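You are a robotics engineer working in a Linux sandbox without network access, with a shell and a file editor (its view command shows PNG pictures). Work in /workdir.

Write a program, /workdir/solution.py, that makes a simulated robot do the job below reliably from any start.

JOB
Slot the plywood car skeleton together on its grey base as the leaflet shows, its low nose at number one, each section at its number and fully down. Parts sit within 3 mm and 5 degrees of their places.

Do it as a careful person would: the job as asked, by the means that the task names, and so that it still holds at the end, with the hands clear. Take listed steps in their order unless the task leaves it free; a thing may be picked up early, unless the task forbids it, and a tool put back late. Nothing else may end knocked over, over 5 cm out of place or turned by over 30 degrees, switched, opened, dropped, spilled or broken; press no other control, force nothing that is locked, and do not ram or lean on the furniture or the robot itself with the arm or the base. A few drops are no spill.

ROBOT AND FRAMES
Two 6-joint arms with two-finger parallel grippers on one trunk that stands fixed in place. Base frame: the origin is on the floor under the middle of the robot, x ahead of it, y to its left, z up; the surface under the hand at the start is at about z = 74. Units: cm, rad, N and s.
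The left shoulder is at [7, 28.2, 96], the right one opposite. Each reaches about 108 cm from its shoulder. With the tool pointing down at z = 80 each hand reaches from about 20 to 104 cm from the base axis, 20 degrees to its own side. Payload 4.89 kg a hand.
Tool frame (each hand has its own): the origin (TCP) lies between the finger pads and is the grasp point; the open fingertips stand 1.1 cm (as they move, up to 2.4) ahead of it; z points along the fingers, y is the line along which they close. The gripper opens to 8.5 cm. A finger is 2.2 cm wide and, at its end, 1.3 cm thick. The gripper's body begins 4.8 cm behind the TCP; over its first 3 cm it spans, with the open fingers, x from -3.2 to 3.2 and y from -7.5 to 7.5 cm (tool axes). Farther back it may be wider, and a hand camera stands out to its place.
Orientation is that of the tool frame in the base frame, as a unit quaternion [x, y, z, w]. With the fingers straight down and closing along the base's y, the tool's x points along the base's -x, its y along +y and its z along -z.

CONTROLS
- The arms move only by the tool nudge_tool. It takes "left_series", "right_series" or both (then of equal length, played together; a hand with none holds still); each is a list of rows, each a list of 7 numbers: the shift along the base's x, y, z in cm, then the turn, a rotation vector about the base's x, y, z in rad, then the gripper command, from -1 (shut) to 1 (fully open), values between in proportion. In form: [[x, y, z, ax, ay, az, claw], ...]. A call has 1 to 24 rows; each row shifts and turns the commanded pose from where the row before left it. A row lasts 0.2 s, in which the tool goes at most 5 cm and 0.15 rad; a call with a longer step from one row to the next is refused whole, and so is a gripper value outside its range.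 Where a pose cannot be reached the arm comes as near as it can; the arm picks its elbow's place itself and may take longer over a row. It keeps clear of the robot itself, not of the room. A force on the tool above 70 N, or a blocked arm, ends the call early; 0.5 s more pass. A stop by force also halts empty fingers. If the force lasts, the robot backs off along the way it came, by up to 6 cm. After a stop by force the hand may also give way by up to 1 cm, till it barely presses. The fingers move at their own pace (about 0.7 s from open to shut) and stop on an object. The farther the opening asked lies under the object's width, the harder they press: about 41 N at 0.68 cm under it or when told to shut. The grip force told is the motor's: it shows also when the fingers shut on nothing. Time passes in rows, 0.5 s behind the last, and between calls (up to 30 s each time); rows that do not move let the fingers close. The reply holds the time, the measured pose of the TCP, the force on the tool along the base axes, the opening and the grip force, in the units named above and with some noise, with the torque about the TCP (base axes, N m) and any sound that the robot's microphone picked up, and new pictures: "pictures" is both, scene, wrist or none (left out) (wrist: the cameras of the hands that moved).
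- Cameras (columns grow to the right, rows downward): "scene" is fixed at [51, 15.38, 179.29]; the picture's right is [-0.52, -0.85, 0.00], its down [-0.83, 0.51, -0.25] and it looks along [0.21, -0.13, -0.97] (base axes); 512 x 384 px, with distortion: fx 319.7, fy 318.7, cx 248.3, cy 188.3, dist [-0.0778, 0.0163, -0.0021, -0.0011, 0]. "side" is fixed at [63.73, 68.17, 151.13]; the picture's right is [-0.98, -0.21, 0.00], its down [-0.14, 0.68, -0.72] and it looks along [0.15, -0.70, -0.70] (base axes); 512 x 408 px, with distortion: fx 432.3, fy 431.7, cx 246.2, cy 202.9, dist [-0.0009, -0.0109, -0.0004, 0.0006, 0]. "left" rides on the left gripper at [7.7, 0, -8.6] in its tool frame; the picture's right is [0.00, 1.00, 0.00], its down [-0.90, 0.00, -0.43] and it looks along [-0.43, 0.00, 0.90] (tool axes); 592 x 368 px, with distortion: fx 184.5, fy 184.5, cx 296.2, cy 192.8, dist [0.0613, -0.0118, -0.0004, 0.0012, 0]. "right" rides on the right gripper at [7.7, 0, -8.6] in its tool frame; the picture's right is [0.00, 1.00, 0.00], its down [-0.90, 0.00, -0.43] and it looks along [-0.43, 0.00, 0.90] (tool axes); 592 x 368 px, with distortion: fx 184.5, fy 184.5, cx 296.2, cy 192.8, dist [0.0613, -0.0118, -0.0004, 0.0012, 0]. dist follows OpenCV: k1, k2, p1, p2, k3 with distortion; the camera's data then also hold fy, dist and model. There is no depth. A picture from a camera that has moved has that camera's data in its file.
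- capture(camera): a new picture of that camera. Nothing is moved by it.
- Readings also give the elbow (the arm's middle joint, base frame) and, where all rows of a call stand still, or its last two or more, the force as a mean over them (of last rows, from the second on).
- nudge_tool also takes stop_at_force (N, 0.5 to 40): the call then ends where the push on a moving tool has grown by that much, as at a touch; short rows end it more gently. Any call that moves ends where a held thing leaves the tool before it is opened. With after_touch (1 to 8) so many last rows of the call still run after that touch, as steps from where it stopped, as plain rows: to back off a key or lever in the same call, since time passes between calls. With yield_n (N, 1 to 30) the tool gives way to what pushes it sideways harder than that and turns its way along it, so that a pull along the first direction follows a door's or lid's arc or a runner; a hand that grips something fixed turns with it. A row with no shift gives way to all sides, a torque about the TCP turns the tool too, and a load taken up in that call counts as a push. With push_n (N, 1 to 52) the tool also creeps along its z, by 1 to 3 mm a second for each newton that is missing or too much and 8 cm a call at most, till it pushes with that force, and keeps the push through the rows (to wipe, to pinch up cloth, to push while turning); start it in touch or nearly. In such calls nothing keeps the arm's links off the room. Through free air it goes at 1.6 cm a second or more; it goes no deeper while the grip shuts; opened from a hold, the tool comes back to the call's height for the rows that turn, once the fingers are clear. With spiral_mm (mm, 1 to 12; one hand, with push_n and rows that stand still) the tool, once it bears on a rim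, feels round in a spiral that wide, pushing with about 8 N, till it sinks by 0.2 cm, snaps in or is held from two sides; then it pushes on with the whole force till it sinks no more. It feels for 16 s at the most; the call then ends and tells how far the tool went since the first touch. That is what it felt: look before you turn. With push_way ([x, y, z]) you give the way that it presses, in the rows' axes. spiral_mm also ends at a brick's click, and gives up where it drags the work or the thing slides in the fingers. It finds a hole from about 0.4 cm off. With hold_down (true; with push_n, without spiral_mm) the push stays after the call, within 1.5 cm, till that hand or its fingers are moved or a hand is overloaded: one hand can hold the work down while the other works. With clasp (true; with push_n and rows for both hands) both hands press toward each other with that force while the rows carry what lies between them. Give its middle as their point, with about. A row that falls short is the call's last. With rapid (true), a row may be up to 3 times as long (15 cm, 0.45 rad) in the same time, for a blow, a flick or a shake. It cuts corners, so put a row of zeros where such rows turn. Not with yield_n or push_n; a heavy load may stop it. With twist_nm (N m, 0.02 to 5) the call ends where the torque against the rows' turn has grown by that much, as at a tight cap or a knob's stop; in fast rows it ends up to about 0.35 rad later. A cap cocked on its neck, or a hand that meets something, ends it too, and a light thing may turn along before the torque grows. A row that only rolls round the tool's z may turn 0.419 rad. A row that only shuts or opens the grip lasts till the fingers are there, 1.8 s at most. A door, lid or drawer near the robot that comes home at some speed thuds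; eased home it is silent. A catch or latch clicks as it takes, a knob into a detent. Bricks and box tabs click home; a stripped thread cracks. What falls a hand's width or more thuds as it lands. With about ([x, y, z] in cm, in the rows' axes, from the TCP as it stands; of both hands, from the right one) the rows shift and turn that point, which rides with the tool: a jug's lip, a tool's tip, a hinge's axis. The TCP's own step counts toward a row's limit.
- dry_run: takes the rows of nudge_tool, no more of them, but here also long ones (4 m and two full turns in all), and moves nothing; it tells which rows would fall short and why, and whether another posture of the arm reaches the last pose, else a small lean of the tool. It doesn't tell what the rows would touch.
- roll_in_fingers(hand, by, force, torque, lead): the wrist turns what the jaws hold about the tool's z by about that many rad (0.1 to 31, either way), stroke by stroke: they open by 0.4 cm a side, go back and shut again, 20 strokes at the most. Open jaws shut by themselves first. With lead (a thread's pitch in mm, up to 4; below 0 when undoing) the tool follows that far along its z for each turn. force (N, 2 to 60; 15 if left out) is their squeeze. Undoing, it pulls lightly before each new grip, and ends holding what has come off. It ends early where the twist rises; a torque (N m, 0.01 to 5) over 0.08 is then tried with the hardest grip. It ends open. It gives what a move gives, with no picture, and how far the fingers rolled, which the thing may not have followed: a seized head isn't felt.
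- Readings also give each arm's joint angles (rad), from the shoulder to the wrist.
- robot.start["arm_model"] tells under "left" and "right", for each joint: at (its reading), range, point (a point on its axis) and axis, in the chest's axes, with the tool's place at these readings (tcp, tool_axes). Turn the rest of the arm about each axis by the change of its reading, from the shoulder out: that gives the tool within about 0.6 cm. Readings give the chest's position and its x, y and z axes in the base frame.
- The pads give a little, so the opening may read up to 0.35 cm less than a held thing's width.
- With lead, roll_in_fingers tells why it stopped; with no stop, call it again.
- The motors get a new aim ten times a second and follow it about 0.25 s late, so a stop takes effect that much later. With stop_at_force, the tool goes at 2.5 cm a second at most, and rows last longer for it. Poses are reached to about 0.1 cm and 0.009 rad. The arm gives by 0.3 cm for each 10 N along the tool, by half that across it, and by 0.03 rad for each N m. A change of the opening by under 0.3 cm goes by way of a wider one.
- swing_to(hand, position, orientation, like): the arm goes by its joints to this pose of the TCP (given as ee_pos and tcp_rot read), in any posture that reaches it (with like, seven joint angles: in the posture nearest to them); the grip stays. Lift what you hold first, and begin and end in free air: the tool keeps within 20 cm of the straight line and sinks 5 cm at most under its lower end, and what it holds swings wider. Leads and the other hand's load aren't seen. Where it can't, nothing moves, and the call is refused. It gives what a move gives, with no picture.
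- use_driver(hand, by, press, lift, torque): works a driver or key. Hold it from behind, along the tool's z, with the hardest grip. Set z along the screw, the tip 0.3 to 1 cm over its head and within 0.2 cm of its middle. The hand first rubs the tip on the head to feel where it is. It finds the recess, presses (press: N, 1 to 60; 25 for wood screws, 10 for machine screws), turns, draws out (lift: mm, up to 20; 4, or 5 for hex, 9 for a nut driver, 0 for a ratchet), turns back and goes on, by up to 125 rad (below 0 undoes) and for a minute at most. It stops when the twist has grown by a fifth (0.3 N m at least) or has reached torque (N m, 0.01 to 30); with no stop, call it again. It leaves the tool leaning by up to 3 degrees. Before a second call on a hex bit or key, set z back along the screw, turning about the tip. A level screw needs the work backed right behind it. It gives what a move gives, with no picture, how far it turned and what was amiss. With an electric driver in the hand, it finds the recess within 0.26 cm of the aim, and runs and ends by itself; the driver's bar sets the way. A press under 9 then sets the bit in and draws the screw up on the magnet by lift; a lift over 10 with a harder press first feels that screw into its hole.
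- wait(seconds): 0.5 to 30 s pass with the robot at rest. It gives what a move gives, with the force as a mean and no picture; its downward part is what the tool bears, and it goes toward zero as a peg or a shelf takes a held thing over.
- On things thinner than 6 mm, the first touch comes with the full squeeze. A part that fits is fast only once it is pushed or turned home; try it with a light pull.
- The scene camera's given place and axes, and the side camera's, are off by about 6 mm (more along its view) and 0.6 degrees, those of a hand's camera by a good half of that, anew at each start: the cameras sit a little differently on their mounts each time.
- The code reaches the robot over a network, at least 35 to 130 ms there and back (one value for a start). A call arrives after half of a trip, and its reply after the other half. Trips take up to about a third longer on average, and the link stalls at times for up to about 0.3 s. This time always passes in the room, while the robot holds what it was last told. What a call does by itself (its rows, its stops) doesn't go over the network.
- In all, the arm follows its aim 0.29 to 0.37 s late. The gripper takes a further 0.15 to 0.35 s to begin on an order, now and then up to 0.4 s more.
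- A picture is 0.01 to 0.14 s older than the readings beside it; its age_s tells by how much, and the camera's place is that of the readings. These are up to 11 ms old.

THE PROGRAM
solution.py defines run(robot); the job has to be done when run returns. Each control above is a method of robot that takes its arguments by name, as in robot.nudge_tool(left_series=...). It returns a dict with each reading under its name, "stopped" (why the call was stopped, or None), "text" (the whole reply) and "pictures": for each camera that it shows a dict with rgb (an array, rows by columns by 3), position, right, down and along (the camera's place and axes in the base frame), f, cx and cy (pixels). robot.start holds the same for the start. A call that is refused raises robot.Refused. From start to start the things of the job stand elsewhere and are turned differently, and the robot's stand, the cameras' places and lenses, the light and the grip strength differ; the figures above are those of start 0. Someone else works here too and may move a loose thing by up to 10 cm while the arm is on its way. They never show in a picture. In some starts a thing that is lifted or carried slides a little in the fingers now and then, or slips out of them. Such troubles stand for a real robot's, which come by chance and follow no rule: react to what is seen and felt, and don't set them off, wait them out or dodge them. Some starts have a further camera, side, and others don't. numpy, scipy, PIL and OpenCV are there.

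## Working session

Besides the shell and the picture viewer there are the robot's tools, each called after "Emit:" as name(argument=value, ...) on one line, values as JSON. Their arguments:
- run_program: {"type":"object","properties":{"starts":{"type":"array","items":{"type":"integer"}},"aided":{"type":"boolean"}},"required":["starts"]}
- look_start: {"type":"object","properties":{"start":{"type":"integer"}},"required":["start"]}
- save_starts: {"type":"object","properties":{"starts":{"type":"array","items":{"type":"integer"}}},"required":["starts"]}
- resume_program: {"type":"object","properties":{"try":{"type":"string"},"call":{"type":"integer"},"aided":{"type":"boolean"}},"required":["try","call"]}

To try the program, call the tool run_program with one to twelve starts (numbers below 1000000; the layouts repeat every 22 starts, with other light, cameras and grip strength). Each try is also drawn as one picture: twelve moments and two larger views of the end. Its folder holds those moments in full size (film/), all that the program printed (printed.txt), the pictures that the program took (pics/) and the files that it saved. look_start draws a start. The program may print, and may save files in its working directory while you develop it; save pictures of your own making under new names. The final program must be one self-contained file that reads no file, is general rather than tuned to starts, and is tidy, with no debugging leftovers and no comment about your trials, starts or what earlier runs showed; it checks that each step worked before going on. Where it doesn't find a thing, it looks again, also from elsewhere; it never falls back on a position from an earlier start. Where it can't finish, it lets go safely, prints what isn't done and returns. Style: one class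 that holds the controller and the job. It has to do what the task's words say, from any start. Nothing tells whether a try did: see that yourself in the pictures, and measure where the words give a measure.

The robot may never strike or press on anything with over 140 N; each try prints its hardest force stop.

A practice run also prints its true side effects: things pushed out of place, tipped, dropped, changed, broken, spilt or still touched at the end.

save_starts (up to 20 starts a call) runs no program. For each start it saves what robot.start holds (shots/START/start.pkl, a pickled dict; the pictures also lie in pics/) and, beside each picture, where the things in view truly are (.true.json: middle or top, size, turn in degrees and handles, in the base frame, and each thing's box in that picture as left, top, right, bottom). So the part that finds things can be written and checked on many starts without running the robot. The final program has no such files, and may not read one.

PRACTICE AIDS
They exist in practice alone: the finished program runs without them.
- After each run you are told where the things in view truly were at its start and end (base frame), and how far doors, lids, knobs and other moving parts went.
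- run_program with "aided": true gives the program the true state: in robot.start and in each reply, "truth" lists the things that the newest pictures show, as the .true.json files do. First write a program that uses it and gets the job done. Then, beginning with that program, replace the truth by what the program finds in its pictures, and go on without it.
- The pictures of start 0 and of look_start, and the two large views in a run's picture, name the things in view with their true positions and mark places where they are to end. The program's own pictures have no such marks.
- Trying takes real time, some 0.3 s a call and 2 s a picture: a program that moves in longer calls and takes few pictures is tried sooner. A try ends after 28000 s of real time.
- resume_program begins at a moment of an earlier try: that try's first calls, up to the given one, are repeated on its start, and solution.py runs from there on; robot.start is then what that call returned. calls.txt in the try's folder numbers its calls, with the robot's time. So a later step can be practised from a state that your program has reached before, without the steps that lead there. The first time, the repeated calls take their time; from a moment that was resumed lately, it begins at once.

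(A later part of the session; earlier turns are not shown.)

```bash
cd /workdir && wc -l src/* && cat mk.sh mkdrop.sh && cat src/h_job.py
```

```text
  139 src/a_geo.py
  226 src/b_see.py
   78 src/c_kit.py
   51 src/collect.py
  109 src/d_wheel.py
  206 src/e_plate.py
  120 src/f_lost.py
  245 src/g_plan.py
  589 src/h_job.py
   97 src/z_dev.py
   32 src/zz_drops.txt
 1892 total
#!/bin/sh
# mk.sh [final]
cd /workdir
if [ "$1" = final ]; then cat src/[a-y]_*.py > solution.py; else cat src/[a-z]_*.py > solution.py; fi
python3 -m py_compile solution.py && wc -l solution.py
#!/bin/sh
# mkdrop.sh MODE SEED
cd /workdir; ./mk.sh; printf "\n_MODE='$1'; _SEED=$2\n" >> solution.py; cat src/zz_drops.txt >> solution.py; python3 -m py_compile solution.py


# ------------------------------------------------------------------- the job

SAFE_LEVEL, HEADROOM = 13.8, 2.0
MOST_SETBACKS, MOST_STEPS = 12, 100
STILL = np.zeros(6)

# A lookout is the place of a hand's camera in the kit frame, with the tool's yaw and pitch.
BASE_LOOKOUTS = {hand: [((-2, 26 * side, 22), -90 * side, 40), ((-3, 11 * side, 24), -90 * side, 0), ((-8, 6 * side, 22), 0, 0),
                        ((-4, -5 * side, 23), 90 * side, 0), ((-22, 0, 18), 0, 40)] for hand, side in SIDE.items()}
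CAR_LOOKOUTS = [lookout for side in (1, -1) for lookout in (
    ((-20, 9 * side, 20), 0, 35), ((6, 10 * side, 27), 0, 0), ((19, 19 * side, 23), -130 * side, 0))]
RACK_LOOKOUTS = [((7, 42, 22), -90, 15), ((-6, 29, 26), 0, 10)]
WHEEL_LOOKOUTS = [((-4, 0, 23), 0, 40), ((-8, -28, 30), 0, 5), ((6, -26, 28), 0, 20), ((8, -48, 28), 90, 20)]
SPARE_LOOKOUTS = RACK_LOOKOUTS + [((18, 22, 28), 0, 10), ((18, -8, 28), 0, 10)]
# The yaw, elevation and pitch from which a lost plate is looked for, at first and after that.
BEARINGS = ([(-105, 55, 30), (-55, 50, 35), (0, 85, 0), (0, 48, 37), (55, 50, 35), (105, 55, 30)],
            [(-150, 68, 0), (-80, 38, 45), (80, 38, 45), (150, 68, 0)])


class SkeletonBuilder:
    """Drives both arms and builds the car. A step that goes wrong raises RuntimeError and is tried anew."""

    def __init__(self, robot):
        self.robot, self.readings = robot, robot.start
        chest = np.array(robot.start["chest position"])
        self.arms = {hand: arm_geometry(robot.start["arm_model"][hand], chest) for hand in HANDS}
        self.gapes, self.loads = dict.fromkeys(HANDS, FULL_OPENING), dict.fromkeys(HANDS)
        self.kit, self.mounts = shift(75, 0, BASE_TOP), {}
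        self.profiles = [make_profile("the far side profile", 1), make_profile("the near side profile", -1)]
        self.sections = [make_section(number) for number in range(1, len(SECTIONS) + 1)]
        self.pockets = [SimpleNamespace(name=f"the {'far' if x > CAR_X else 'near'} {'front' if y > 0 else 'rear'} wheel",
                                        seat=shift(x, y, RADIUS) @ LENGTHWISE, placed=False, setbacks=[])
                        for x, y in POCKETS]
        self.loose_wheels, self.tried_grips, self.in_doubt = [], [], False

    # moving

    def pose(self, hand):
        pose = shift(*self.readings[hand + "_ee_pos"])
        pose[:3, :3] = Rotation.from_quat(self.readings[hand + "_tcp_rot"]).as_matrix()
        return pose

    def opening(self, hand):
        return self.readings[hand + "_opening"]

    def holder(self):
        """The hand that holds something, if any."""
        return next((hand for hand in HANDS if self.loads[hand]), None)

    def check_loads(self):
        for hand, load in self.loads.items():
            if load and self.opening(hand) < 0.15:
                load.pose, self.loads[hand] = self.pose(hand) @ load.held, None
                raise RuntimeError("it slipped out of the fingers")

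    def play(self, hand, steps, **guard):
        """Runs steps (a shift and a turn each) and tells whether they ended at a touch."""
        claw = 2 * self.gapes[hand] / FULL_OPENING - 1
        rows = [np.append(np.round(step, 4), claw).tolist() for step in steps]
        for start in range(0, len(rows), 24):
            self.readings = self.robot.nudge_tool(**{hand + "_series": rows[start:start + 24]}, **guard)
            stopped = self.readings["stopped"]
            if stopped and "as much as was asked" not in stopped:
                self.readings = self.robot.wait(seconds=1.5)
                self.check_loads()
                raise RuntimeError(stopped)
            self.check_loads()
            if stopped:
                return True
        return False

    def follow(self, hand, poses):
        poses = [self.pose(hand)] + poses
        steps = [np.append(end[:3, 3] - start[:3, 3], rotvec(end @ inv(start))) for start, end in zip(poses, poses[1:])]
        stride = 2.5 if self.loads[hand] else 4.95
        rows = [step / count for step in steps
                for count in [int(max(norm(step[:3]) / stride, norm(step[3:]) / 0.148)) + 1] for _ in range(count)]
        self.play(hand, rows + [STILL])

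    def slide(self, hand, way, pace=1.0, **guard):
        """Shifts a hand without turning it, and tells whether that ended at a touch."""
        count = int(norm(way) / pace) + 1
        return self.play(hand, [np.append(np.divide(way, count), np.zeros(3))] * count, **guard)

    def set_fingers(self, hand, gape):
        if gape != self.gapes[hand]:
            self.gapes[hand] = gape
            self.play(hand, [STILL])

    def raised(self, hand, pose):
        """The pose lifted until an empty hand clears everything on the table, and a loaded one what lies under it."""
        arm, load = self.arms[hand], self.loads[hand]
        for _ in range(2):
            if load:
                cloud = np.r_[arm_cloud(arm, pose, self.opening(hand)), outline_cloud(load, pose @ load.held)]
                lift = HEADROOM + max(overlap(solid, cloud) for solid in self.surroundings(load))
            else:
                cloud = arm_cloud(arm, pose, self.gapes[hand])
                lift = self.kit[2, 3] + SAFE_LEVEL - np.min(cloud[:, 2] - cloud[:, 3])
            pose = within_reach(arm, shift(z=max(lift, 0.0)) @ pose)
        return pose

    def ascent(self, hand, height):
        """Poses that take a hand straight up to a height."""
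        arm, start = self.arms[hand], self.pose(hand)
        top = shift(z=max(height - start[2, 3], 0.0)) @ start
        return [within_reach(arm, pose) for pose in between(arm, start, top, 2.4 if self.loads[hand] else 4.5)]

    def travel(self, hand, target, gape=FULL_OPENING):
        """Takes an empty hand up, and over everything on the table to a pose at or above the target."""
        top = self.raised(hand, self.pose(hand))
        way = self.ascent(hand, top[2, 3])
        if gape != self.gapes[hand]:
            if top[2, 3] > self.pose(hand)[2, 3] + 0.5:
                self.follow(hand, way)
            way, self.gapes[hand] = [], gape
        way += [self.raised(hand, pose) for pose in between(self.arms[hand], top, self.raised(hand, target), 4.5, 0.14)]
        self.follow(hand, way)

    def haul(self, hand, goal):
        """Carries a load to its goal or over it, no higher than it must: first across the kit, then along it."""
        arm, start, along = self.arms[hand], self.pose(hand), self.kit[:3, 1]
        end = goal @ inv(self.loads[hand].held)
        abreast = shift(*along * (along @ (start @ self.loads[hand].held - goal)[:3, 3])) @ end
        way = [start] + between(arm, start, abreast, 1.0, 0.05) + between(arm, abreast, end, 1.0, 0.05)
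        heights = maximum_filter1d([self.raised(hand, pose)[2, 3] for pose in way], 7)
        way = [within_reach(arm, shift(z=height - pose[2, 3]) @ pose) for height, pose in zip(heights, way)]
        self.follow(hand, self.ascent(hand, heights[0]) + way[::-2][::-1])

    def park(self, hand):
        if norm(self.pose(hand) - parked(hand)) > 1.0 and not self.loads[hand]:
            self.travel(hand, parked(hand))

    def make_room(self, hand, poses):
        """Parks the other hand unless it is well clear of the poses on its own side."""
        ends = (0, 0, 0), (0, 0, -24)
        idle = np.max(SIDE[hand] * carry(self.pose(OTHER[hand]), ends)[:, 1])
        if min(np.min(SIDE[hand] * carry(pose, ends)[:, 1]) for pose in poses) < idle + 13:
            self.park(OTHER[hand])

    def settle(self, hand, target, point, tolerance=0.07):
        """Brings the hand to a pose nearby, minding most where a point of the tool frame ends."""
        for _ in range(3):
            if norm(rotvec(target @ inv(self.pose(hand)))) < 0.011:
                break
            self.follow(hand, between(self.arms[hand], self.pose(hand), target, 1.0, 0.05))
        for _ in range(4):
            miss = carry(target, point) - carry(self.pose(hand), point)
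            if norm(miss[:2]) < tolerance and abs(miss[2]) < 0.2 + tolerance:
                break
            self.slide(hand, miss)

    def lower(self, hand, target, point, stride=8.0, pace=0.5, way=UP):
        """Goes down to a pose in stages, the last against a way, until it is there or touches; returns the height left."""
        height = carry(self.pose(hand), point)[2] - carry(target, point)[2]
        for left in [*np.arange(STANDOFF, height - 0.8, stride)[::-1], 0.0]:
            stage = within_reach(self.arms[hand], shift(*left * UP + min(left, STANDOFF) * (way - UP)) @ target)
            if self.slide(hand, carry(stage, point) - carry(self.pose(hand), point), pace, stop_at_force=5):
                break
            if left == STANDOFF and not self.loads[hand]:
                self.settle(hand, stage, point, 0.17)
        return carry(self.pose(hand), point)[2] - carry(target, point)[2]

    def feel_down(self, hand, goal, height):
        """Eases a load down to a height over its goal, giving way to what it meets; returns the height left."""
        point, way = self.loads[hand].held[:3, 3], np.zeros(3)
        for _ in range(12):
            left = carry(self.pose(hand), point)[2] - goal[2, 3] - height
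            if left < 0.06:
                break
            way[2] = -min(0.3, left)
            self.play(hand, [np.append(way, np.zeros(3)), STILL, STILL])
            force = np.array(self.readings[hand + "_mean force"])
            torque = 100 * np.array(self.readings[hand + "_ft_torque"]) - np.cross(self.pose(hand)[:3, :3] @ point, force)
            tipping = torque @ goal[:3, 1]
            way = np.clip(0.04 * np.sign(force) * np.maximum(np.abs(force) - 0.4, 0), -0.12, 0.12)
            way += 0.1 * np.sign(tipping) * (abs(tipping) > 25) * goal[:3, 0]
            if force[2] > 10:
                break
            if abs(tipping) > 45:
                self.slide(hand, way * (1, 1, 0) + 0.3 * UP)
                way = np.zeros(3)
        return carry(self.pose(hand), point)[2] - goal[2, 3] - height

    def shut_on(self, hand, thing, target, hold):
        """Shuts the fingers at a target; if they close on about the hold's width, the thing becomes the hand's load."""
        self.set_fingers(hand, 0.0)
        if 0.9 * hold.width - 0.2 < self.opening(hand) < hold.gape - 0.35:
            thing.held = shift(*(inv(self.pose(hand)) @ target)[:3, 3] * (1, 0, 1)) @ inv(hold.grip)
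            self.loads[hand] = thing
        return self.loads[hand] is thing

    def lift(self, hand, target, hold):
        """Lifts what was gripped at a target till it hangs square between the pads, or lowers it again; tells which."""
        for _ in range(3):
            if self.slide(hand, STANDOFF * UP, 0.5, stop_at_force=15):
                break
            if self.opening(hand) < hold.width + 0.2:
                return True
        self.lower(hand, target, (0, 0, 0))
        return False

    def grasp(self, hand, thing, target, hold, way=UP):
        """Lowers the open fingers over a thing, shuts them on it and lifts it a little."""
        thing.origin = thing.pose
        if self.lower(hand, target, (0, 0, fingertips(hold.width)), way=way) > 0.4:
            trouble = "the fingers met something on their way down"
        elif not self.shut_on(hand, thing, target, hold):
            trouble = "the fingers did not close on it"
        elif not self.lift(hand, target, hold):
            trouble = "it did not come free"
        else:
            return
        self.release(hand, hold.gape, STANDOFF * way)
        raise RuntimeError(trouble)

    def release(self, hand, gape, way):
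        self.loads[hand] = None
        self.set_fingers(hand, min(gape, FULL_OPENING))
        self.slide(hand, way, 1.5)

    def put_back(self):
        """Sets what a hand still holds down where it came from."""
        if hand := self.holder():
            load = self.loads[hand]
            target, point = load.origin @ inv(load.held), load.held[:3, 3]
            self.park(OTHER[hand])
            self.haul(hand, load.origin)
            self.settle(hand, self.raised(hand, target), point)
            self.lower(hand, target, point)
            self.release(hand, self.opening(hand) + LETTING_GO, STANDOFF * way_out(target))

    # looking

    def look(self, camera):
        picture = self.robot.capture(camera=camera)["pictures"][camera]
        view = make_view(camera, picture, self.opening(camera) if camera in HANDS else None)
        view.pose = view.pose @ self.mounts.get(camera, np.eye(4))
        return view

    def look_from(self, hand, lookouts):
        views = []
        for lookout in lookouts:
            self.park(OTHER[hand])
            self.travel(hand, self.kit @ tool_pose(*lookout))
            views.append(self.look(hand))
        return views

    def look_around(self, lookouts):
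        """Views from the lookouts, each taken by the hand that reaches it best."""
        def viewer(lookout):
            return max(HANDS, key=lambda hand: posture(self.arms[hand], self.kit @ tool_pose(*lookout))[0])

        hands = sorted(HANDS, key=lambda hand: -norm(self.pose(hand) - parked(hand)))
        return [view for hand in hands for view in self.look_from(hand, [each for each in lookouts if viewer(each) == hand])]

    def resting(self, without=None):
        return [plate for plate in self.profiles + self.sections if plate.resting and plate is not without]

    def screened(self, views, without=None):
        """The views, knowing what the plates at rest cover in them."""
        return [veiled(view, self.resting(without)) for view in views]

    def solids(self, without=None):
        seated = [self.kit @ pocket.seat for pocket in self.pockets if pocket.placed]
        return fixtures(self.kit) + self.resting(without) + [wheel_solid(wheel) for wheel in seated]

    def surroundings(self, without=None):
        return self.solids(without) + [wheel_solid(wheel) for wheel in self.loose_wheels]

    def find_base(self):
        """Finds the base, and with its help how each camera truly sits; returns the views taken."""
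        def overviews():
            yield self.look("scene")
            for each in HANDS:
                yield from self.look_from(each, [((-15, 10 * SIDE[each], 45), 0, 0)])

        for hand in HANDS:
            self.park(hand)
        for overview in overviews():
< truncated lines 304-320 >
...sures the base anew, since its board slides on the table when it is pushed."""
        views = self.screened(views)
        kit, sure = fit_base(views, self.kit)
        if not sure:
            matches = [match_base(view, self.kit, 12, range(-30, 31, 3), 0.3) for view in views]
            kit, sure = fit_base(views, max(matches, key=first)[1])
        if sure:
            for plate in self.resting():
                plate.pose = kit @ inv(self.kit) @ plate.pose
            self.kit = kit

    def find_wheels(self, views):
        """Finds the seated and the loose wheels; returns how many are accounted for.

        A wheel that was seen seated counts as gone only if its pocket looks empty and a loose one too many shows.
        """
        views, emptied = self.screened(views), []
        for pocket in self.pockets:
            pose, share = fit_wheel(views, self.kit @ pocket.seat, 0.6, 0.3, 0.02)
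            if share > 0.55 and is_seated(pose, self.kit @ pocket.seat):
                pocket.placed = True
            elif pocket.placed:
                emptied.append((share, pocket))
        seated = [self.kit @ pocket.seat for pocket in self.pockets if pocket.placed]
        fits = [fit_wheel(views, guess, 1.0, 0.5, 0.08) for guess in self.loose_wheels + spot_wheels(views, self.kit)]
        wheels = []
        for pose, share in sorted(fits, key=lambda fit: -fit[1]):
            if share > 0.75 and all(norm((pose - other)[:3, 3]) > 1.2 for other in seated + wheels):
                wheels.append(pose)
        for _, pocket in sorted(emptied, key=first)[:max(len(seated + wheels) - len(self.pockets), 0)]:
            pocket.placed = False
        empty = sum(not pocket.placed for pocket in self.pockets)
        self.loose_wheels = wheels[:empty]
        return len(self.pockets) - empty + len(self.loose_wheels)

    def find_plate(self, plate):
        """Looks from all round for a plate that is not where it was thought to be."""
        spot = np.clip(carry(inv(self.kit), plate.pose[:3, 3]), (-5, -25, 0), (24, 33, 0))
        views = []
        for bearings, enough in zip(BEARINGS, (0.72, 0.62)):
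            views += self.look_around([(carry(turn("z", yaw) @ turn("y", rise), (-31, 0, 0)) + spot, yaw, pitch)
                                       for yaw, rise, pitch in bearings])
            self.follow_base(views)
            if self.check_plate(plate, views):
                return
            score, pose = locate_plate(self.screened(views), self.kit, plate, self.resting())
            if score > enough:
                plate.pose, plate.resting = pose, True
                return
        raise RuntimeError("it was not found")

    def check_plate(self, plate, views):
        """Tells whether a plate shows at its place in the car, fully down."""
        goal = self.kit @ plate.seats[0]
        plate.placed = plate.resting = sits_at(self.screened(views, plate), plate, goal)
        plate.pose = goal if plate.placed else plate.pose
        return plate.placed

    def survey(self):
        views = self.find_base()
        holders = [[shift(x, 0, BOARD) @ turn("z", yaw) for yaw in (90, -90)] for x in PROFILE_HOLDERS]
        holders += [[shift(x, y, BOARD) @ LENGTHWISE for x, y in SECTION_HOLDERS]] * len(self.sections)
        matches = [(*match_crest(views if plate.colour is None else views[5:7], plate, self.kit @ places), plate)
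                   for plate, places in zip(self.profiles + self.sections, holders)]
        for score, pose, plate in sorted(matches, key=first, reverse=True):
            plate.pose, plate.home = pose, inv(self.kit) @ pose
            plate.resting = score > 0.18 and all(norm((pose - other.pose)[:3, 3]) > 2.0 for other in self.resting(plate))
        self.find_wheels(views)

    def inspect(self):
        """Checks what has been built so far, and finds the wheels that are still loose."""
        wheels_in = all(pocket.placed for pocket in self.pockets)
        views = self.look_around(CAR_LOOKOUTS + ([] if wheels_in else WHEEL_LOOKOUTS[1:]))
        self.follow_base(views)
        for profile in self.profiles:
            if profile.placed and not self.sections[0].placed:
                self.check_plate(profile, views)
        if self.find_wheels(views) < len(self.pockets):
            self.find_wheels(views + self.look_around(SPARE_LOOKOUTS + (WHEEL_LOOKOUTS[1:] if wheels_in else [])))
        self.in_doubt = False

    # plates

    def take_plate(self, plate, goals):
        """Grips a plate and lifts it; returns the goal that suits the grip, or None."""
        plan = plan_plate(self.arms, self.surroundings(plate), plate, goals, self.tried_grips)
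        plate.resting = False
        if plan is None:
            raise RuntimeError("the fingers cannot get at it")
        hand, pick = plan.hand, plate.pose @ plan.pick
        standoff = shift(*STANDOFF * way_out(pick))
        self.tried_grips.append(pick)
        self.make_room(hand, [pick, parked(OTHER[hand]) if plan.goal is None else plan.goal @ plan.grip])
        self.travel(hand, standoff @ pick, plan.gape)
        if plate.pose[2, 2] > 0.99:
            pose, shares = fit_standing([self.look(hand)], plate, plate.pose)
            if shares[0] < 0.5:
                raise RuntimeError("it was not where it had been")
            plate.pose, pick = pose, pose @ plan.pick
        self.settle(hand, self.raised(hand, standoff @ pick), (0, 0, fingertips(plan.width)), 0.4)
        self.grasp(hand, plate, pick, plan, way_out(pick))
        return plan.goal

    def hand_over(self, plate, goals):
        """Passes a plate to the other hand, which takes it so that it can be set in; returns the goal for that."""
        giver = self.holder()
        taker = OTHER[giver]
        plan = plan_handover(self.arms, self.surroundings(plate), plate, goals, giver, self.opening(giver))
        if plan is None:
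            raise RuntimeError("it cannot be set in as it is held")
        self.park(taker)
        self.haul(giver, plan.pose)
        self.travel(taker, plan.pose @ plan.grip @ shift(z=-PASSING_STANDOFF), plan.gape)
        pose = self.pose(giver) @ plate.held
        for advance, slack in ((0.0, 1.5), (4.0, 0.6)):
            pose, shares = fit_plate([self.look(hand) for hand in HANDS], plate, pose, slack)
            target = pose @ plan.grip
            self.settle(taker, target @ shift(z=-4.0), (0, 0, fingertips(plan.width)), 0.2)
            if shares.max() < 0.45 or self.slide(taker, advance * target[:3, 2], 0.5, stop_at_force=5):
                break
        else:
            if self.shut_on(taker, plate, target, plan):
                self.release(giver, self.opening(giver) + LETTING_GO, -PASSING_STANDOFF * self.pose(giver)[:3, 2])
                self.park(giver)
                plate.origin = self.kit @ plate.home
                return plan.goal
        self.release(taker, plan.gape, -PASSING_STANDOFF * self.pose(taker)[:3, 2])
        raise RuntimeError("the other hand could not take it")

    def watch_plate(self, hand, plate, searches):
        """Measures with the other hand's camera how a plate sits in a hand."""
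        view = self.look(OTHER[hand])
        for search in searches:
            pose, shares = fit_facing(view, plate, self.pose(hand) @ plate.held, search)
            if shares[0] > 0.45:
                plate.held = inv(self.pose(hand)) @ pose
                return
        raise RuntimeError("it could not be seen in the hand")

    def insert(self, plate, goal):
        """Carries a plate over its goal, eases it down into its forks or slots and lets go of it."""
        hand = self.holder()
        x, y, z = carry(inv(self.kit), goal[:3, 3])
        if plate.colour is None:
            aside = min(SIDE[hand] * inv(plate.held)[0, 3], 0.0)
            lookout, mouth = ((x - 27, SIDE[hand] * aside, 20), 0, 50), FORK_HEIGHT
        else:
            lookout = (x, y - 28 * SIDE[hand], 20), 90 * SIDE[hand], 50
            mouth = np.interp(y - 0.55 * np.sign(y + 1), self.profiles[0].xs, self.profiles[0].tops) - z
        entry = shift(z=mouth + 0.5) @ goal
        self.haul(hand, goal)
        self.travel(OTHER[hand], self.kit @ tool_pose(*lookout))
        self.watch_plate(hand, plate, (2.0, 4.0))
        self.settle(hand, self.raised(hand, goal @ inv(plate.held)), plate.held[:3, 3], 0.4)
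        if self.lower(hand, entry @ inv(plate.held), plate.held[:3, 3]) > 0.4:
            raise RuntimeError("it met something on its way down")
        self.watch_plate(hand, plate, (0.8,))
        self.settle(hand, entry @ inv(plate.held), plate.held[:3, 3])
        if plate.colour is None:
            if self.feel_down(hand, goal, 1.2) > 0.2:
                raise RuntimeError("it did not pass the stops")
            plate.held = inv(self.pose(hand)) @ shift(z=carry(self.pose(hand), plate.held[:3, 3])[2] - goal[2, 3]) @ goal
        for _ in range(3):
            left = self.lower(hand, goal @ inv(plate.held), plate.held[:3, 3], 3.0, 0.4)
            if left < 0.2 or plate.colour is None or self.feel_down(hand, goal, max(left - 1.0, 0.0)) > 0.3:
                break
        if left > 1.8:
            raise RuntimeError("it did not go down")
        plate.pose = goal
        self.release(hand, PLY_GAPE, 3.0 * UP)

    def place_plate(self, plate):
        hand, goals = self.holder(), list(self.kit @ plate.seats)
        if hand:
            goal = plan_insertion(self.arms[hand], self.surroundings(plate), plate, goals, inv(plate.held))[1]
        else:
            goal = self.take_plate(plate, goals)
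        self.insert(plate, self.hand_over(plate, goals) if goal is None else goal)
        if not self.check_plate(plate, [self.look(hand) for hand in HANDS]):
            raise RuntimeError("it does not sit in its place")

    # wheels

    def sight_wheel(self, hand, wheel, slack):
        pose, share = fit_wheel(self.screened([self.look(hand)]), wheel, slack, 0.03, 0.01)
        if share < 0.5:
            raise RuntimeError("it was not where it had been")
        return pose

    def take_wheel(self, seats):
        plan = plan_wheel(self.arms, self.solids(), self.loose_wheels, seats, self.tried_grips)
        if plan is None:
            raise RuntimeError("no wheel was found within reach")
        hand, grip, hub = plan.hand, plan.grip, inv(plan.grip)[:3, 3]
        self.tried_grips.append(plan.frame @ grip)
        self.make_room(hand, [frame @ grip for frame in (plan.frame, *seats)])
        self.travel(hand, plan.frame @ grip, plan.gape)
        wheel = self.sight_wheel(hand, plan.frame, 1.0)
        self.settle(hand, self.raised(hand, wheel @ grip), hub, 0.6)
        if self.slide(hand, carry(shift(z=5) @ wheel @ grip, hub) - carry(self.pose(hand), hub), 0.5, stop_at_force=5):
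            raise RuntimeError("the fingers met something on their way down")
        wheel = self.sight_wheel(hand, wheel, 0.6)
        self.settle(hand, shift(z=5) @ wheel @ grip, hub, 0.25)
        self.grasp(hand, SimpleNamespace(pose=wheel, points=RADIUS * circle(12)[:, [0, 2, 1]]), wheel @ grip, plan)
        self.loose_wheels = [other for other in self.loose_wheels if other is not plan.wheel]

    def watch_wheel(self, hand):
        """Measures with its own camera how a wheel sits in a hand."""
        wheel, share = fit_wheel(self.screened([self.look(hand)]), self.pose(hand) @ self.loads[hand].held, 0.8, 0.5, 0.15)
        if share > 0.7:
            self.loads[hand].held = inv(self.pose(hand)) @ wheel

    def place_wheel(self, pocket):
        """Carries a wheel round the car to a pocket, or to the relay if it cannot be set in as it is held."""
        seat = self.kit @ pocket.seat
        seats = seat, self.kit @ RELAY
        if not self.holder():
            self.take_wheel(seats)
        hand = self.holder()
        wheel = self.loads[hand]
        goal = plan_seating(self.arms[hand], self.surroundings(), seats, inv(wheel.held))[1]
        if goal is None:
            raise RuntimeError("it cannot be set in as it is held")
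        self.haul(hand, goal)
        self.settle(hand, self.raised(hand, goal @ inv(wheel.held)), wheel.held[:3, 3], 0.3)
        if self.lower(hand, shift(z=1.2) @ goal @ inv(wheel.held), wheel.held[:3, 3], 12.0) > 0.4:
            raise RuntimeError("it met something on its way down")
        self.watch_wheel(hand)
        self.settle(hand, shift(z=1.2) @ goal @ inv(wheel.held), wheel.held[:3, 3], 0.1)
        if self.feel_down(hand, goal, 0.0) > 0.25:
            raise RuntimeError("it did not go down")
        self.release(hand, WHEEL_RELEASE, 4.0 * UP)
        pocket.placed = is_seated(self.sight_wheel(hand, goal, 0.6), seat)
        if not pocket.placed:
            raise RuntimeError("it does not sit in its pocket")

    # the whole

    def attempt(self, step, *arguments):
        """Runs a step; returns what went wrong in it, or None."""
        try:
            step(*arguments)
        except (RuntimeError, self.robot.Refused) as setback:
            self.in_doubt = True
            return str(setback)

    def persist(self, step, *arguments):
        """Runs a step until it works, a few times at the most, and tells whether it did."""
        return any(self.attempt(step, *arguments) is None for _ in range(3))

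    def advance(self, stage, part):
        """Does the next thing that a part needs. The car is looked over after a setback, and between the stages."""
        if self.holder() and len(part.setbacks) % 3 == 0:
            self.put_back()
        elif not self.holder() and stage is not self.pockets and not part.resting:
            self.find_plate(part)
        elif not self.holder() and self.in_doubt:
            self.inspect()
        else:
            place = self.place_wheel if stage is self.pockets else self.place_plate
            place(part)
            self.in_doubt = all(each.placed for each in stage)

    def unfinished(self):
        """The parts that are not in place, each with its stage, in the leaflet's order."""
        return [(stage, part) for stage in (self.profiles, self.pockets, self.sections) for part in stage if not part.placed]

    def assemble(self):
        for _ in range(MOST_STEPS):
            if not self.unfinished():
                return
            stage, part = self.unfinished()[0]
            if setback := self.attempt(self.advance, stage, part):
                part.setbacks.append(setback)
                if len(part.setbacks) == MOST_SETBACKS:
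                    return

    def build(self):
        if self.persist(self.survey):
            self.assemble()
        else:
            print("The base was not found.")
        self.persist(self.put_back)
        for hand in HANDS:
            self.persist(self.park, hand)
        for _, part in self.unfinished():
            print(f"Not done: {part.name} is not in place.", *(f"Last try: {last}." for last in part.setbacks[-1:]))


def run(robot):
    SkeletonBuilder(robot).build()
```

```bash
cd /workdir && cat src/a_geo.py src/e_plate.py
```

```text
"""Slots the plywood car skeleton together on its grey base.

Poses are 4 x 4 matrices, lengths are in cm. The kit frame has its origin in the
middle of the grey plate's top, x away from the numbers, y toward number one.
A plate's frame is at the middle of its foot, x along it, y through it, z up.
A wheel's frame is at its centre, y along its axle.
"""
from functools import lru_cache
from itertools import product
from operator import itemgetter
from types import SimpleNamespace

import cv2
import numpy as np
from scipy.ndimage import gaussian_filter, maximum_filter1d
from scipy.spatial.distance import cdist
from scipy.spatial.transform import Rotation

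inv = np.linalg.inv
norm = np.linalg.norm
first = itemgetter(0)


# ------------------------------------------------------------------ geometry

def shift(x=0.0, y=0.0, z=0.0):
    pose = np.eye(4)
    pose[:3, 3] = x, y, z
    return pose


def twist(rotvec):
    pose = np.eye(4)
    pose[:3, :3] = cv2.Rodrigues(np.asarray(rotvec, float))[0]
    return pose


def turn(axis, degrees):
    return twist(np.radians(degrees) * np.eye(3)["xyz".index(axis)])


def rotvec(pose):
    return Rotation.from_matrix(pose[:3, :3]).as_rotvec()


def carry(pose, points):
    """The points of a frame, in the frame that the pose is given in."""
    return np.asarray(points, float) @ pose[:3, :3].T + pose[:3, 3]


def unit(vectors):
    return vectors / np.maximum(norm(vectors, axis=-1, keepdims=True), 1e-9)


def spun(pose, vector):
    """The pose turned about its own origin by a rotation vector in base axes."""
    result = twist(vector) @ pose
    result[:3, 3] = pose[:3, 3]
    return result


def altered(record, **changes):
    return SimpleNamespace(**{**vars(record), **changes})


DOWN = turn("y", 180)
UP = np.array([0.0, 0.0, 1.0])
HANDS = ("left", "right")
OTHER = {"left": "right", "right": "left"}
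SIDE = {"left": 1, "right": -1}


# ---------------------------------------------------------------- the robot

FULL_OPENING = 8.5
CAMERA_PLACE = np.array([7.7, 0.0, -8.6])
CAMERA_SLANT = 25.5
ARM_RADIUS = 7.0


def arm_geometry(model, chest):
    """The few lengths that decide what an arm reaches."""
    points, axes = np.array(model["point"]), np.array(model["axis"])
    across = axes[1]
    forward = (points[6] - points[5]) @ axes[5]
    wrist = points[5] + forward * axes[5]
    links = [points[3] - points[1], points[4] - points[3]]
    tool = np.array(model["tcp"]) - wrist
    return SimpleNamespace(
        shoulder=points[0] + chest, offset=(wrist - points[0]) @ across,
        length=sum(norm(link - (link @ across) * across) for link in links),
        wrist=abs(forward), tool=norm(tool), roll=model["range"][6][1],
        branch=np.sign(forward * np.cross(across, tool) @ axes[5]))


def posture(arm, pose):
    """How much reach is to spare at a pose (below 0: none), the last joint's turn, and the wrist's three joints."""
    ahead = pose[:3, 2]
    wrist = pose[:3, 3] - arm.tool * ahead - arm.shoulder
    radius = max(np.hypot(wrist[0], wrist[1]), 30.0)
    heading = np.arctan2(wrist[1], wrist[0]) - np.arcsin(arm.offset / radius)
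    nx, ny = -np.sin(heading), np.cos(heading)
    link = arm.branch * np.array([ny * ahead[2], -nx * ahead[2], nx * ahead[1] - ny * ahead[0]])
    bend = norm(link)
    link /= max(bend, 1e-9)
    roll = np.arctan2(link @ pose[:3, 1], -link @ pose[:3, 0])
    joints = wrist, wrist - arm.wrist * link, wrist - arm.wrist * link - arm.offset * np.array([nx, ny, 0.0])
    span = norm(joints[2])
    spare = min(arm.length - span, span - 25.0, 40 * (bend - 0.3), 40 * (arm.roll - 0.12 - abs(roll)))
    return spare, roll, joints


def split_turn(pose):
    """A tool pose as a lean (rotation vector) after a turn about the vertical."""
    axis = np.cross(-UP, pose[:3, 2])
    lean = unit(axis) * np.arctan2(norm(axis), -pose[2, 2])
    upright = twist(-lean) @ pose
    return lean, np.arctan2(-upright[1, 0], -upright[0, 0])


def between(arm, start, end, step=3.0, angle=0.1):
    """Poses along a straight line, turning the way round that the last joint allows."""
    (lean0, yaw0), (lean1, yaw1) = split_turn(start), split_turn(end)
    roll = posture(arm, start)[1] - posture(arm, end)[1]
    yaw = roll + (yaw1 - yaw0 - roll + np.pi) % (2 * np.pi) - np.pi
    way = end[:3, 3] - start[:3, 3]
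    count = int(max(norm(way) / step, (abs(yaw) + norm(lean1 - lean0)) / angle)) + 1
    return [shift(*(start[:3, 3] + t * way)) @ twist(lean0 + t * (lean1 - lean0))
            @ twist((yaw0 + t * yaw) * UP) @ DOWN for t in np.arange(1, count + 1) / count]


def fingertips(opening):
    """How far the fingertips stand ahead of the TCP."""
    return np.sqrt(5.72 ** 2 - (opening / 2 - 0.55) ** 2) - 3.3


def tool_pose(camera, yaw, pitch):
    """The tool pose that puts the hand's camera at a place, the fingers raised by pitch."""
    return shift(*camera) @ turn("z", yaw) @ turn("y", -pitch) @ DOWN @ shift(*-CAMERA_PLACE)


# -------------------------------------------------------------------- plates

HALF_PLY, HALF_BAND = 0.2, 2.2
CUT_EDGE, FACE = np.array([245.0, 215.0, 150.0]), np.array([170.0, 135.0, 85.0])
ROOF = np.array([(17, 4.6), (15.9, 5.8), (13.15, 6.75), (12.05, 7.0), (8.95, 7.75), (7.85, 8.2), (4.75, 10.2),
                 (3.65, 10.65), (0.55, 11.6), (-0.55, 11.75), (-3.65, 11.55), (-4.75, 11.4), (-7.85, 10.8),
                 (-8.95, 10.45), (-12.05, 9.2), (-13.15, 8.8), (-16.1, 7.6), (-16.99, 5.0)])
SLOT_FLOOR, SLOT_DEPTH, GAUGE = 4.0, 2.8, 3.0
# For each section: half its width, its height, its belt line, half its roof, and whether it has wheel arches.
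SECTIONS = [(6.7, 5.6, 4.0, 5.4, True), (7.1, 6.6, 5.0, 5.7, True), (7.2, 9.3, 5.4, 4.8, False),
            (7.3, 10.6, 5.4, 4.8, False), (7.2, 10.3, 5.4, 4.8, False), (7.1, 9.5, 5.4, 4.8, True),
            (6.8, 7.8, 5.4, 4.8, True)]


def make_plate(name, corners, top, seats, colour=None):
    """A plate from its corners (counter-clockwise), its top line (by falling x) and its poses in the car.

    pose is where it was last known to be, resting whether it is taken to be there now,
    home is where it was first found, and held is its pose in the tool frame of a hand.
    """
    points, along = [], []
    for start, end in zip(np.array(corners), np.roll(corners, -1, 0)):
        count = int(norm(end - start) / 0.4)
        points += [start + (end - start) * (k + 1) / (count + 1) for k in range(count)]
        along += [unit(end - start)] * count
    points, along = (np.insert(values, 1, 0.0, axis=1) for values in (points, along))
    outward = np.cross(along, -AXLE)
    xs, tops = np.array(top)[::-1].T
    crest = (outward[:, 2] > 0.6) & (points[:, 2] > np.interp(points[:, 0], xs, tops) - 0.1)
    face = lattice(np.arange(xs[0], xs[-1], 0.15), np.arange(0, tops.max(), 0.15))[..., [0, 2, 1]]
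    return SimpleNamespace(name=name, colour=colour, seats=seats, xs=xs, tops=tops, feet=0 * xs, half=HALF_PLY,
                           points=points, along=along, outward=outward, crest=crest,
                           face=face[face[..., 2] < np.interp(face[..., 0], xs, tops)],
                           pose=None, home=None, held=None, resting=False, placed=False, setbacks=[])


def make_profile(name, side):
    corners = [(-17, 0), (17, 0)]
    for x, height in ROOF:
        slots = STATIONS[np.abs(STATIONS - x) < 0.6]
        cut = [(s + 0.23 * np.sign(x - s), z) for s in slots for z in (height - 0.8, SLOT_FLOOR)]
        corners += [(x, height)] + cut if np.all(x > slots) else cut[::-1] + [(x, height)]
    return make_plate(name, corners, ROOF, [shift(CAR_X + side * GAUGE) @ LENGTHWISE])


def make_section(number):
    width, height, belt, roof, arched = SECTIONS[number - 1]
    notch = [(GAUGE + side * half, z) for side in (-1, 1)
             for half, z in [(0.5, 0), (0.23, 0.7), (0.23, SLOT_DEPTH)][::-side]]
    sill = [(5.3, 0), (5.3, 3.8), (width, 3.8)] if arched else [(width - 0.5, 0), (width, 1.2)]
    top = [(width, belt), (width - 0.3, belt + 0.6), (roof, height - 0.45), (0.7 * roof, height)]

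    def mirrored(half):
        return half + [(-x, z) for x, z in half[::-1]]

    seats = [shift(CAR_X, STATIONS[number - 1], SLOT_FLOOR - SLOT_DEPTH) @ turn("z", yaw) for yaw in (0, 180)]
    return make_plate(f"section {number}", mirrored(notch + sill + top), mirrored(top), seats, NUMBER_COLOURS[number - 1])


def plate_outline(plate, eye):
    """The outline of a plate against whatever lies behind it."""
    facing = np.sum((eye - plate.points) * plate.outward, 1) > 0
    face = np.where(facing, -HALF_PLY, HALF_PLY) * np.sign(eye[1])
    return edge_points(plate.points + face[:, None] * AXLE, plate.along, plate.outward)


def crest_colours(plate):
    colours = np.tile(CUT_EDGE, (plate.crest.sum(), 1))
    if plate.colour is not None:
        colours[np.abs(plate.points[plate.crest, 0]) < HALF_BAND] = plate.colour
    return colours


def crest_outline(plate, eye):
    """The rims of a standing plate's light top edge, and the ends of its band or of its teeth."""
    points, along = plate.points[plate.crest], plate.along[plate.crest]
    seen = np.sum(unit(eye - points) * plate.outward[plate.crest], 1) > 0.3
    edges = [edge_points(points + HALF_PLY * side, along, side, FACE - crest_colours(plate))[seen]
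             for side in (AXLE, -AXLE)]
    for side in (1, -1):
        ends = np.full(3, side * HALF_BAND) if plate.colour is not None else STATIONS - side * 0.55
        step = CUT_EDGE - plate.colour if plate.colour is not None else FACE - CUT_EDGE
        across = np.c_[ends, np.linspace(-0.08, 0.08, len(ends)), np.interp(ends, plate.xs, plate.tops)]
        edges.append(edge_points(across, AXLE, (side, 0, 0), step))
    return np.concatenate(edges)


def crest_scores(views, plate, poses):
    """How much the views show the plate's top edge, and its colour, at each pose: about 0 to 1."""
    points, expected = plate.points[plate.crest], crest_colours(plate)
    band = (expected != CUT_EDGE).any(1)
    lines = np.array([points, points + 0.5 * AXLE, points - 0.5 * AXLE])
    total, weight = 0.0, 0.5
    for view in views:
        colours, shown = look_up(view, np.einsum("nij,lkj->lnki", poses[:, :3, :3], lines) + poses[:, None, :3, 3])
        ridge = np.clip(np.sum((colours[0] - colours[1:]) * unit(expected - FACE), -1) / 50, -1, 1).mean((0, 2))
        if band.any():
            change = colours[0][:, band].mean(1) - colours[0][:, ~band].mean(1)
            ridge = 0.5 * ridge + 0.5 * np.clip(1 - norm(change - (plate.colour - CUT_EDGE), axis=1)
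                                                / norm(plate.colour - CUT_EDGE), -0.5, 1)
        share = shown.all(0).mean(1) > 0.8
        total, weight = total + share * ridge, weight + share
    return total / weight


def match_crest(views, plate, holders):
    """How well the views show a plate's top edge in one of the holders at best, and its pose there."""
    poses = np.array([holder @ shift(along, across) for holder in holders
                      for along in np.arange(-4, 4.1, 0.5) for across in (-0.2, 0, 0.2)])
    scores = crest_scores(views, plate, poses)
    return scores.max(), fit_standing(views, plate, poses[scores.argmax()])[0]


def fit_standing(views, plate, guess):
    """A standing plate's pose fitted to its top edge, and the share of that which fits in each view."""
    return fit_pose(views, lambda eye: crest_outline(plate, eye), guess, (0.7, 0.3, 0, 0, 0, 0.03), (0.4, 0.3, 0.2, 0.15))


def fit_plate(views, plate, guess, slack=0.6, outlines=(plate_outline, crest_outline), sideways=1.0):
    """A plate's fitted pose, and the share of its edges that fits in each view; sideways scales the slack off its plane."""
    spread = slack * np.array([1, sideways, 1, 0.15 * sideways ** 0.5, 0.1, 0.1 * sideways])
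    return fit_pose(views, lambda eye: np.concatenate([outline(plate, eye) for outline in outlines]), guess,
                    spread, (slack, 0.6 * slack, 0.3, 0.2, 0.2), plate.tops.max() / 2)


def fit_facing(view, plate, guess, search):
    """A plate's pose within its own plane, searched for in a view of its face, and the share of its outline that fits."""
    grain, top = 0.15, shift(z=plate.tops.max())
    sheet = lattice(np.arange(-search - 18, search + 18, grain), np.arange(-search - 1, search + 13, grain))[..., [0, 2, 1]]
    cells = np.round((plate.points[:, ::2] + (18, 1)) / grain).astype(int)
    kernels = np.zeros((2, int(36 / grain), int(14 / grain)), np.float32)
    kernels[:, cells[:, 0], cells[:, 1]] = np.abs(plate.outward[:, ::2].T)
    matches = []
    for angle in np.linspace(-8, 8, 17 if search <= 2 else 33) * search:
        frame = guess @ top @ turn("y", angle) @ inv(top)
        colours, shown = look_up(view, carry(frame, sheet))
        colours, shown = cv2.GaussianBlur(colours, None, 1), cv2.erode(shown.astype(np.uint8), np.ones((7, 7)))
        rises = [np.minimum(norm(rise, axis=2), 12) * shown for rise in np.gradient(colours, axis=(0, 1))]
        scores = sum(cv2.matchTemplate(rise.astype(np.float32), kernel, cv2.TM_CCORR) for rise, kernel in zip(rises, kernels))
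        i, j = np.unravel_index(scores.argmax(), scores.shape)
        matches.append((scores[i, j], frame @ shift(i * grain - search, 0, j * grain - search)))
    return fit_pose([view], lambda eye: plate_outline(plate, eye), max(matches, key=first)[1],
                    (0.5, 0, 0.5, 0, 0.1, 0), (0.4, 0.3, 0.2, 0.2))


def misfit(plate, pose, other):
    """How far apart a plate's outlines are at two poses, on average; a section may face either way."""
    return min(norm(carry(pose, plate.points) - carry(other @ turn("z", flip), plate.points), axis=1).mean()
               for flip in ((0,) if plate.colour is None else (0, 180)))


def sits_at(views, plate, goal):
    """Whether the views show a plate at its goal, rather than somewhere above it."""
    fits = [fit_plate(views, plate, shift(z=rise) @ goal, 0.6 + rise / 3, sideways=0.1) for rise in (0.0, 0.9, 1.8)]
    share, pose = max([(mean_of_best(shares, 2), pose) for pose, shares in fits], key=first)
    return share > 0.55 and misfit(plate, pose, goal) < TOLERANCE


# -------------------------------------------------------------------- solids

def block(pose, half_length, half, height):
    return SimpleNamespace(pose=pose, xs=np.array([-half_length, half_length]), tops=np.full(2, height),
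                           feet=np.full(2, -FAR), half=half)


def fixtures(kit):
    """The leaflet, the table, the board and the base, with their forks, stops, pockets and holders."""
    leaflet = block(kit @ shift(51, 11, TABLE), 20, 27, (0.0, 40.0))
    (x, y), (width, length) = BOARD_CORNERS.mean(0), np.ptp(BOARD_CORNERS, axis=0) / 2
    places = [(TABLE_EDGE + FAR, 0, FAR, FAR, TABLE - 0.3), (x, y, length, width, BOARD - 0.3),
              (0, 0, BASE_HALF[1] + 0.7, BASE_HALF[0] + 0.7, -0.3)]
    places += [(CAR_X + side * GAUGE, y, length, 0.8, FORK_HEIGHT) for side in (1, -1)
               for y, length in ((16.0, 2.3), (-2.2, 1.0), (-16.0, 2.3))]
    places += [(x, y, 2.1, 1.15, 0.8) for x, y in POCKETS]
    places += [(x, y, 2.1, 1.15, BOARD + 0.8) for x, y in WHEEL_HOLDERS]
    places += [(x, y, 1.8, 0.8, BOARD + 2.6) for x in PROFILE_HOLDERS for y in (11, -11)]
    places += [(x, y, 2.3, 0.8, BOARD + 1.6) for x, y in SECTION_HOLDERS]
    return [leaflet] + [block(kit @ shift(x, y) @ LENGTHWISE, *size) for x, y, *size in places]


def wheel_solid(pose):
    xs = RADIUS * np.sin(np.linspace(-np.pi / 2, np.pi / 2, 13))
    tops = np.sqrt(np.abs(RADIUS ** 2 - xs ** 2))
    return SimpleNamespace(pose=pose, xs=xs, tops=tops, feet=-tops, half=HALF_TREAD)


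def gaps(solid, cloud):
    """About how far each ball of a cloud is from a solid: a slab with a top line and a foot line along its x."""
    (x, y, z), radius = carry(inv(solid.pose), cloud[:, :3]).T, cloud[:, 3]
    over = np.min([z - radius * np.cos(angle) - np.interp(x + radius * np.sin(angle), solid.xs, solid.tops)
                   for angle in (-1.0, -0.5, 0.0, 0.5, 1.0)], axis=0)
    upright = np.maximum(over, np.interp(x, solid.xs, solid.feet) - z - radius)
    return np.maximum(np.maximum(np.abs(x) - solid.xs[-1], np.abs(y) - solid.half) - radius, 0.85 * upright)


def overlap(solid, cloud):
    """How far a cloud has to rise to pass over a solid; one that is not upright counts as the box round it."""
    if solid.pose[2, 2] < 0.99:
        ranges = solid.xs[[0, -1]], (-solid.half, solid.half), (solid.feet.min(), solid.tops.max())
        corners = carry(solid.pose, list(product(*ranges)))
        solid = block(shift(*corners.mean(0)[:2]), *np.ptp(corners, axis=0)[:2] / 2, corners[:, 2].max())
    (x, y, z), radius = carry(inv(solid.pose), cloud[:, :3]).T, cloud[:, 3]
    near = np.maximum(np.abs(x) - solid.xs[-1], np.abs(y) - solid.half) < radius + 0.6
    return np.max((np.interp(x, solid.xs, solid.tops) + radius - z)[near], initial=-FAR)
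```

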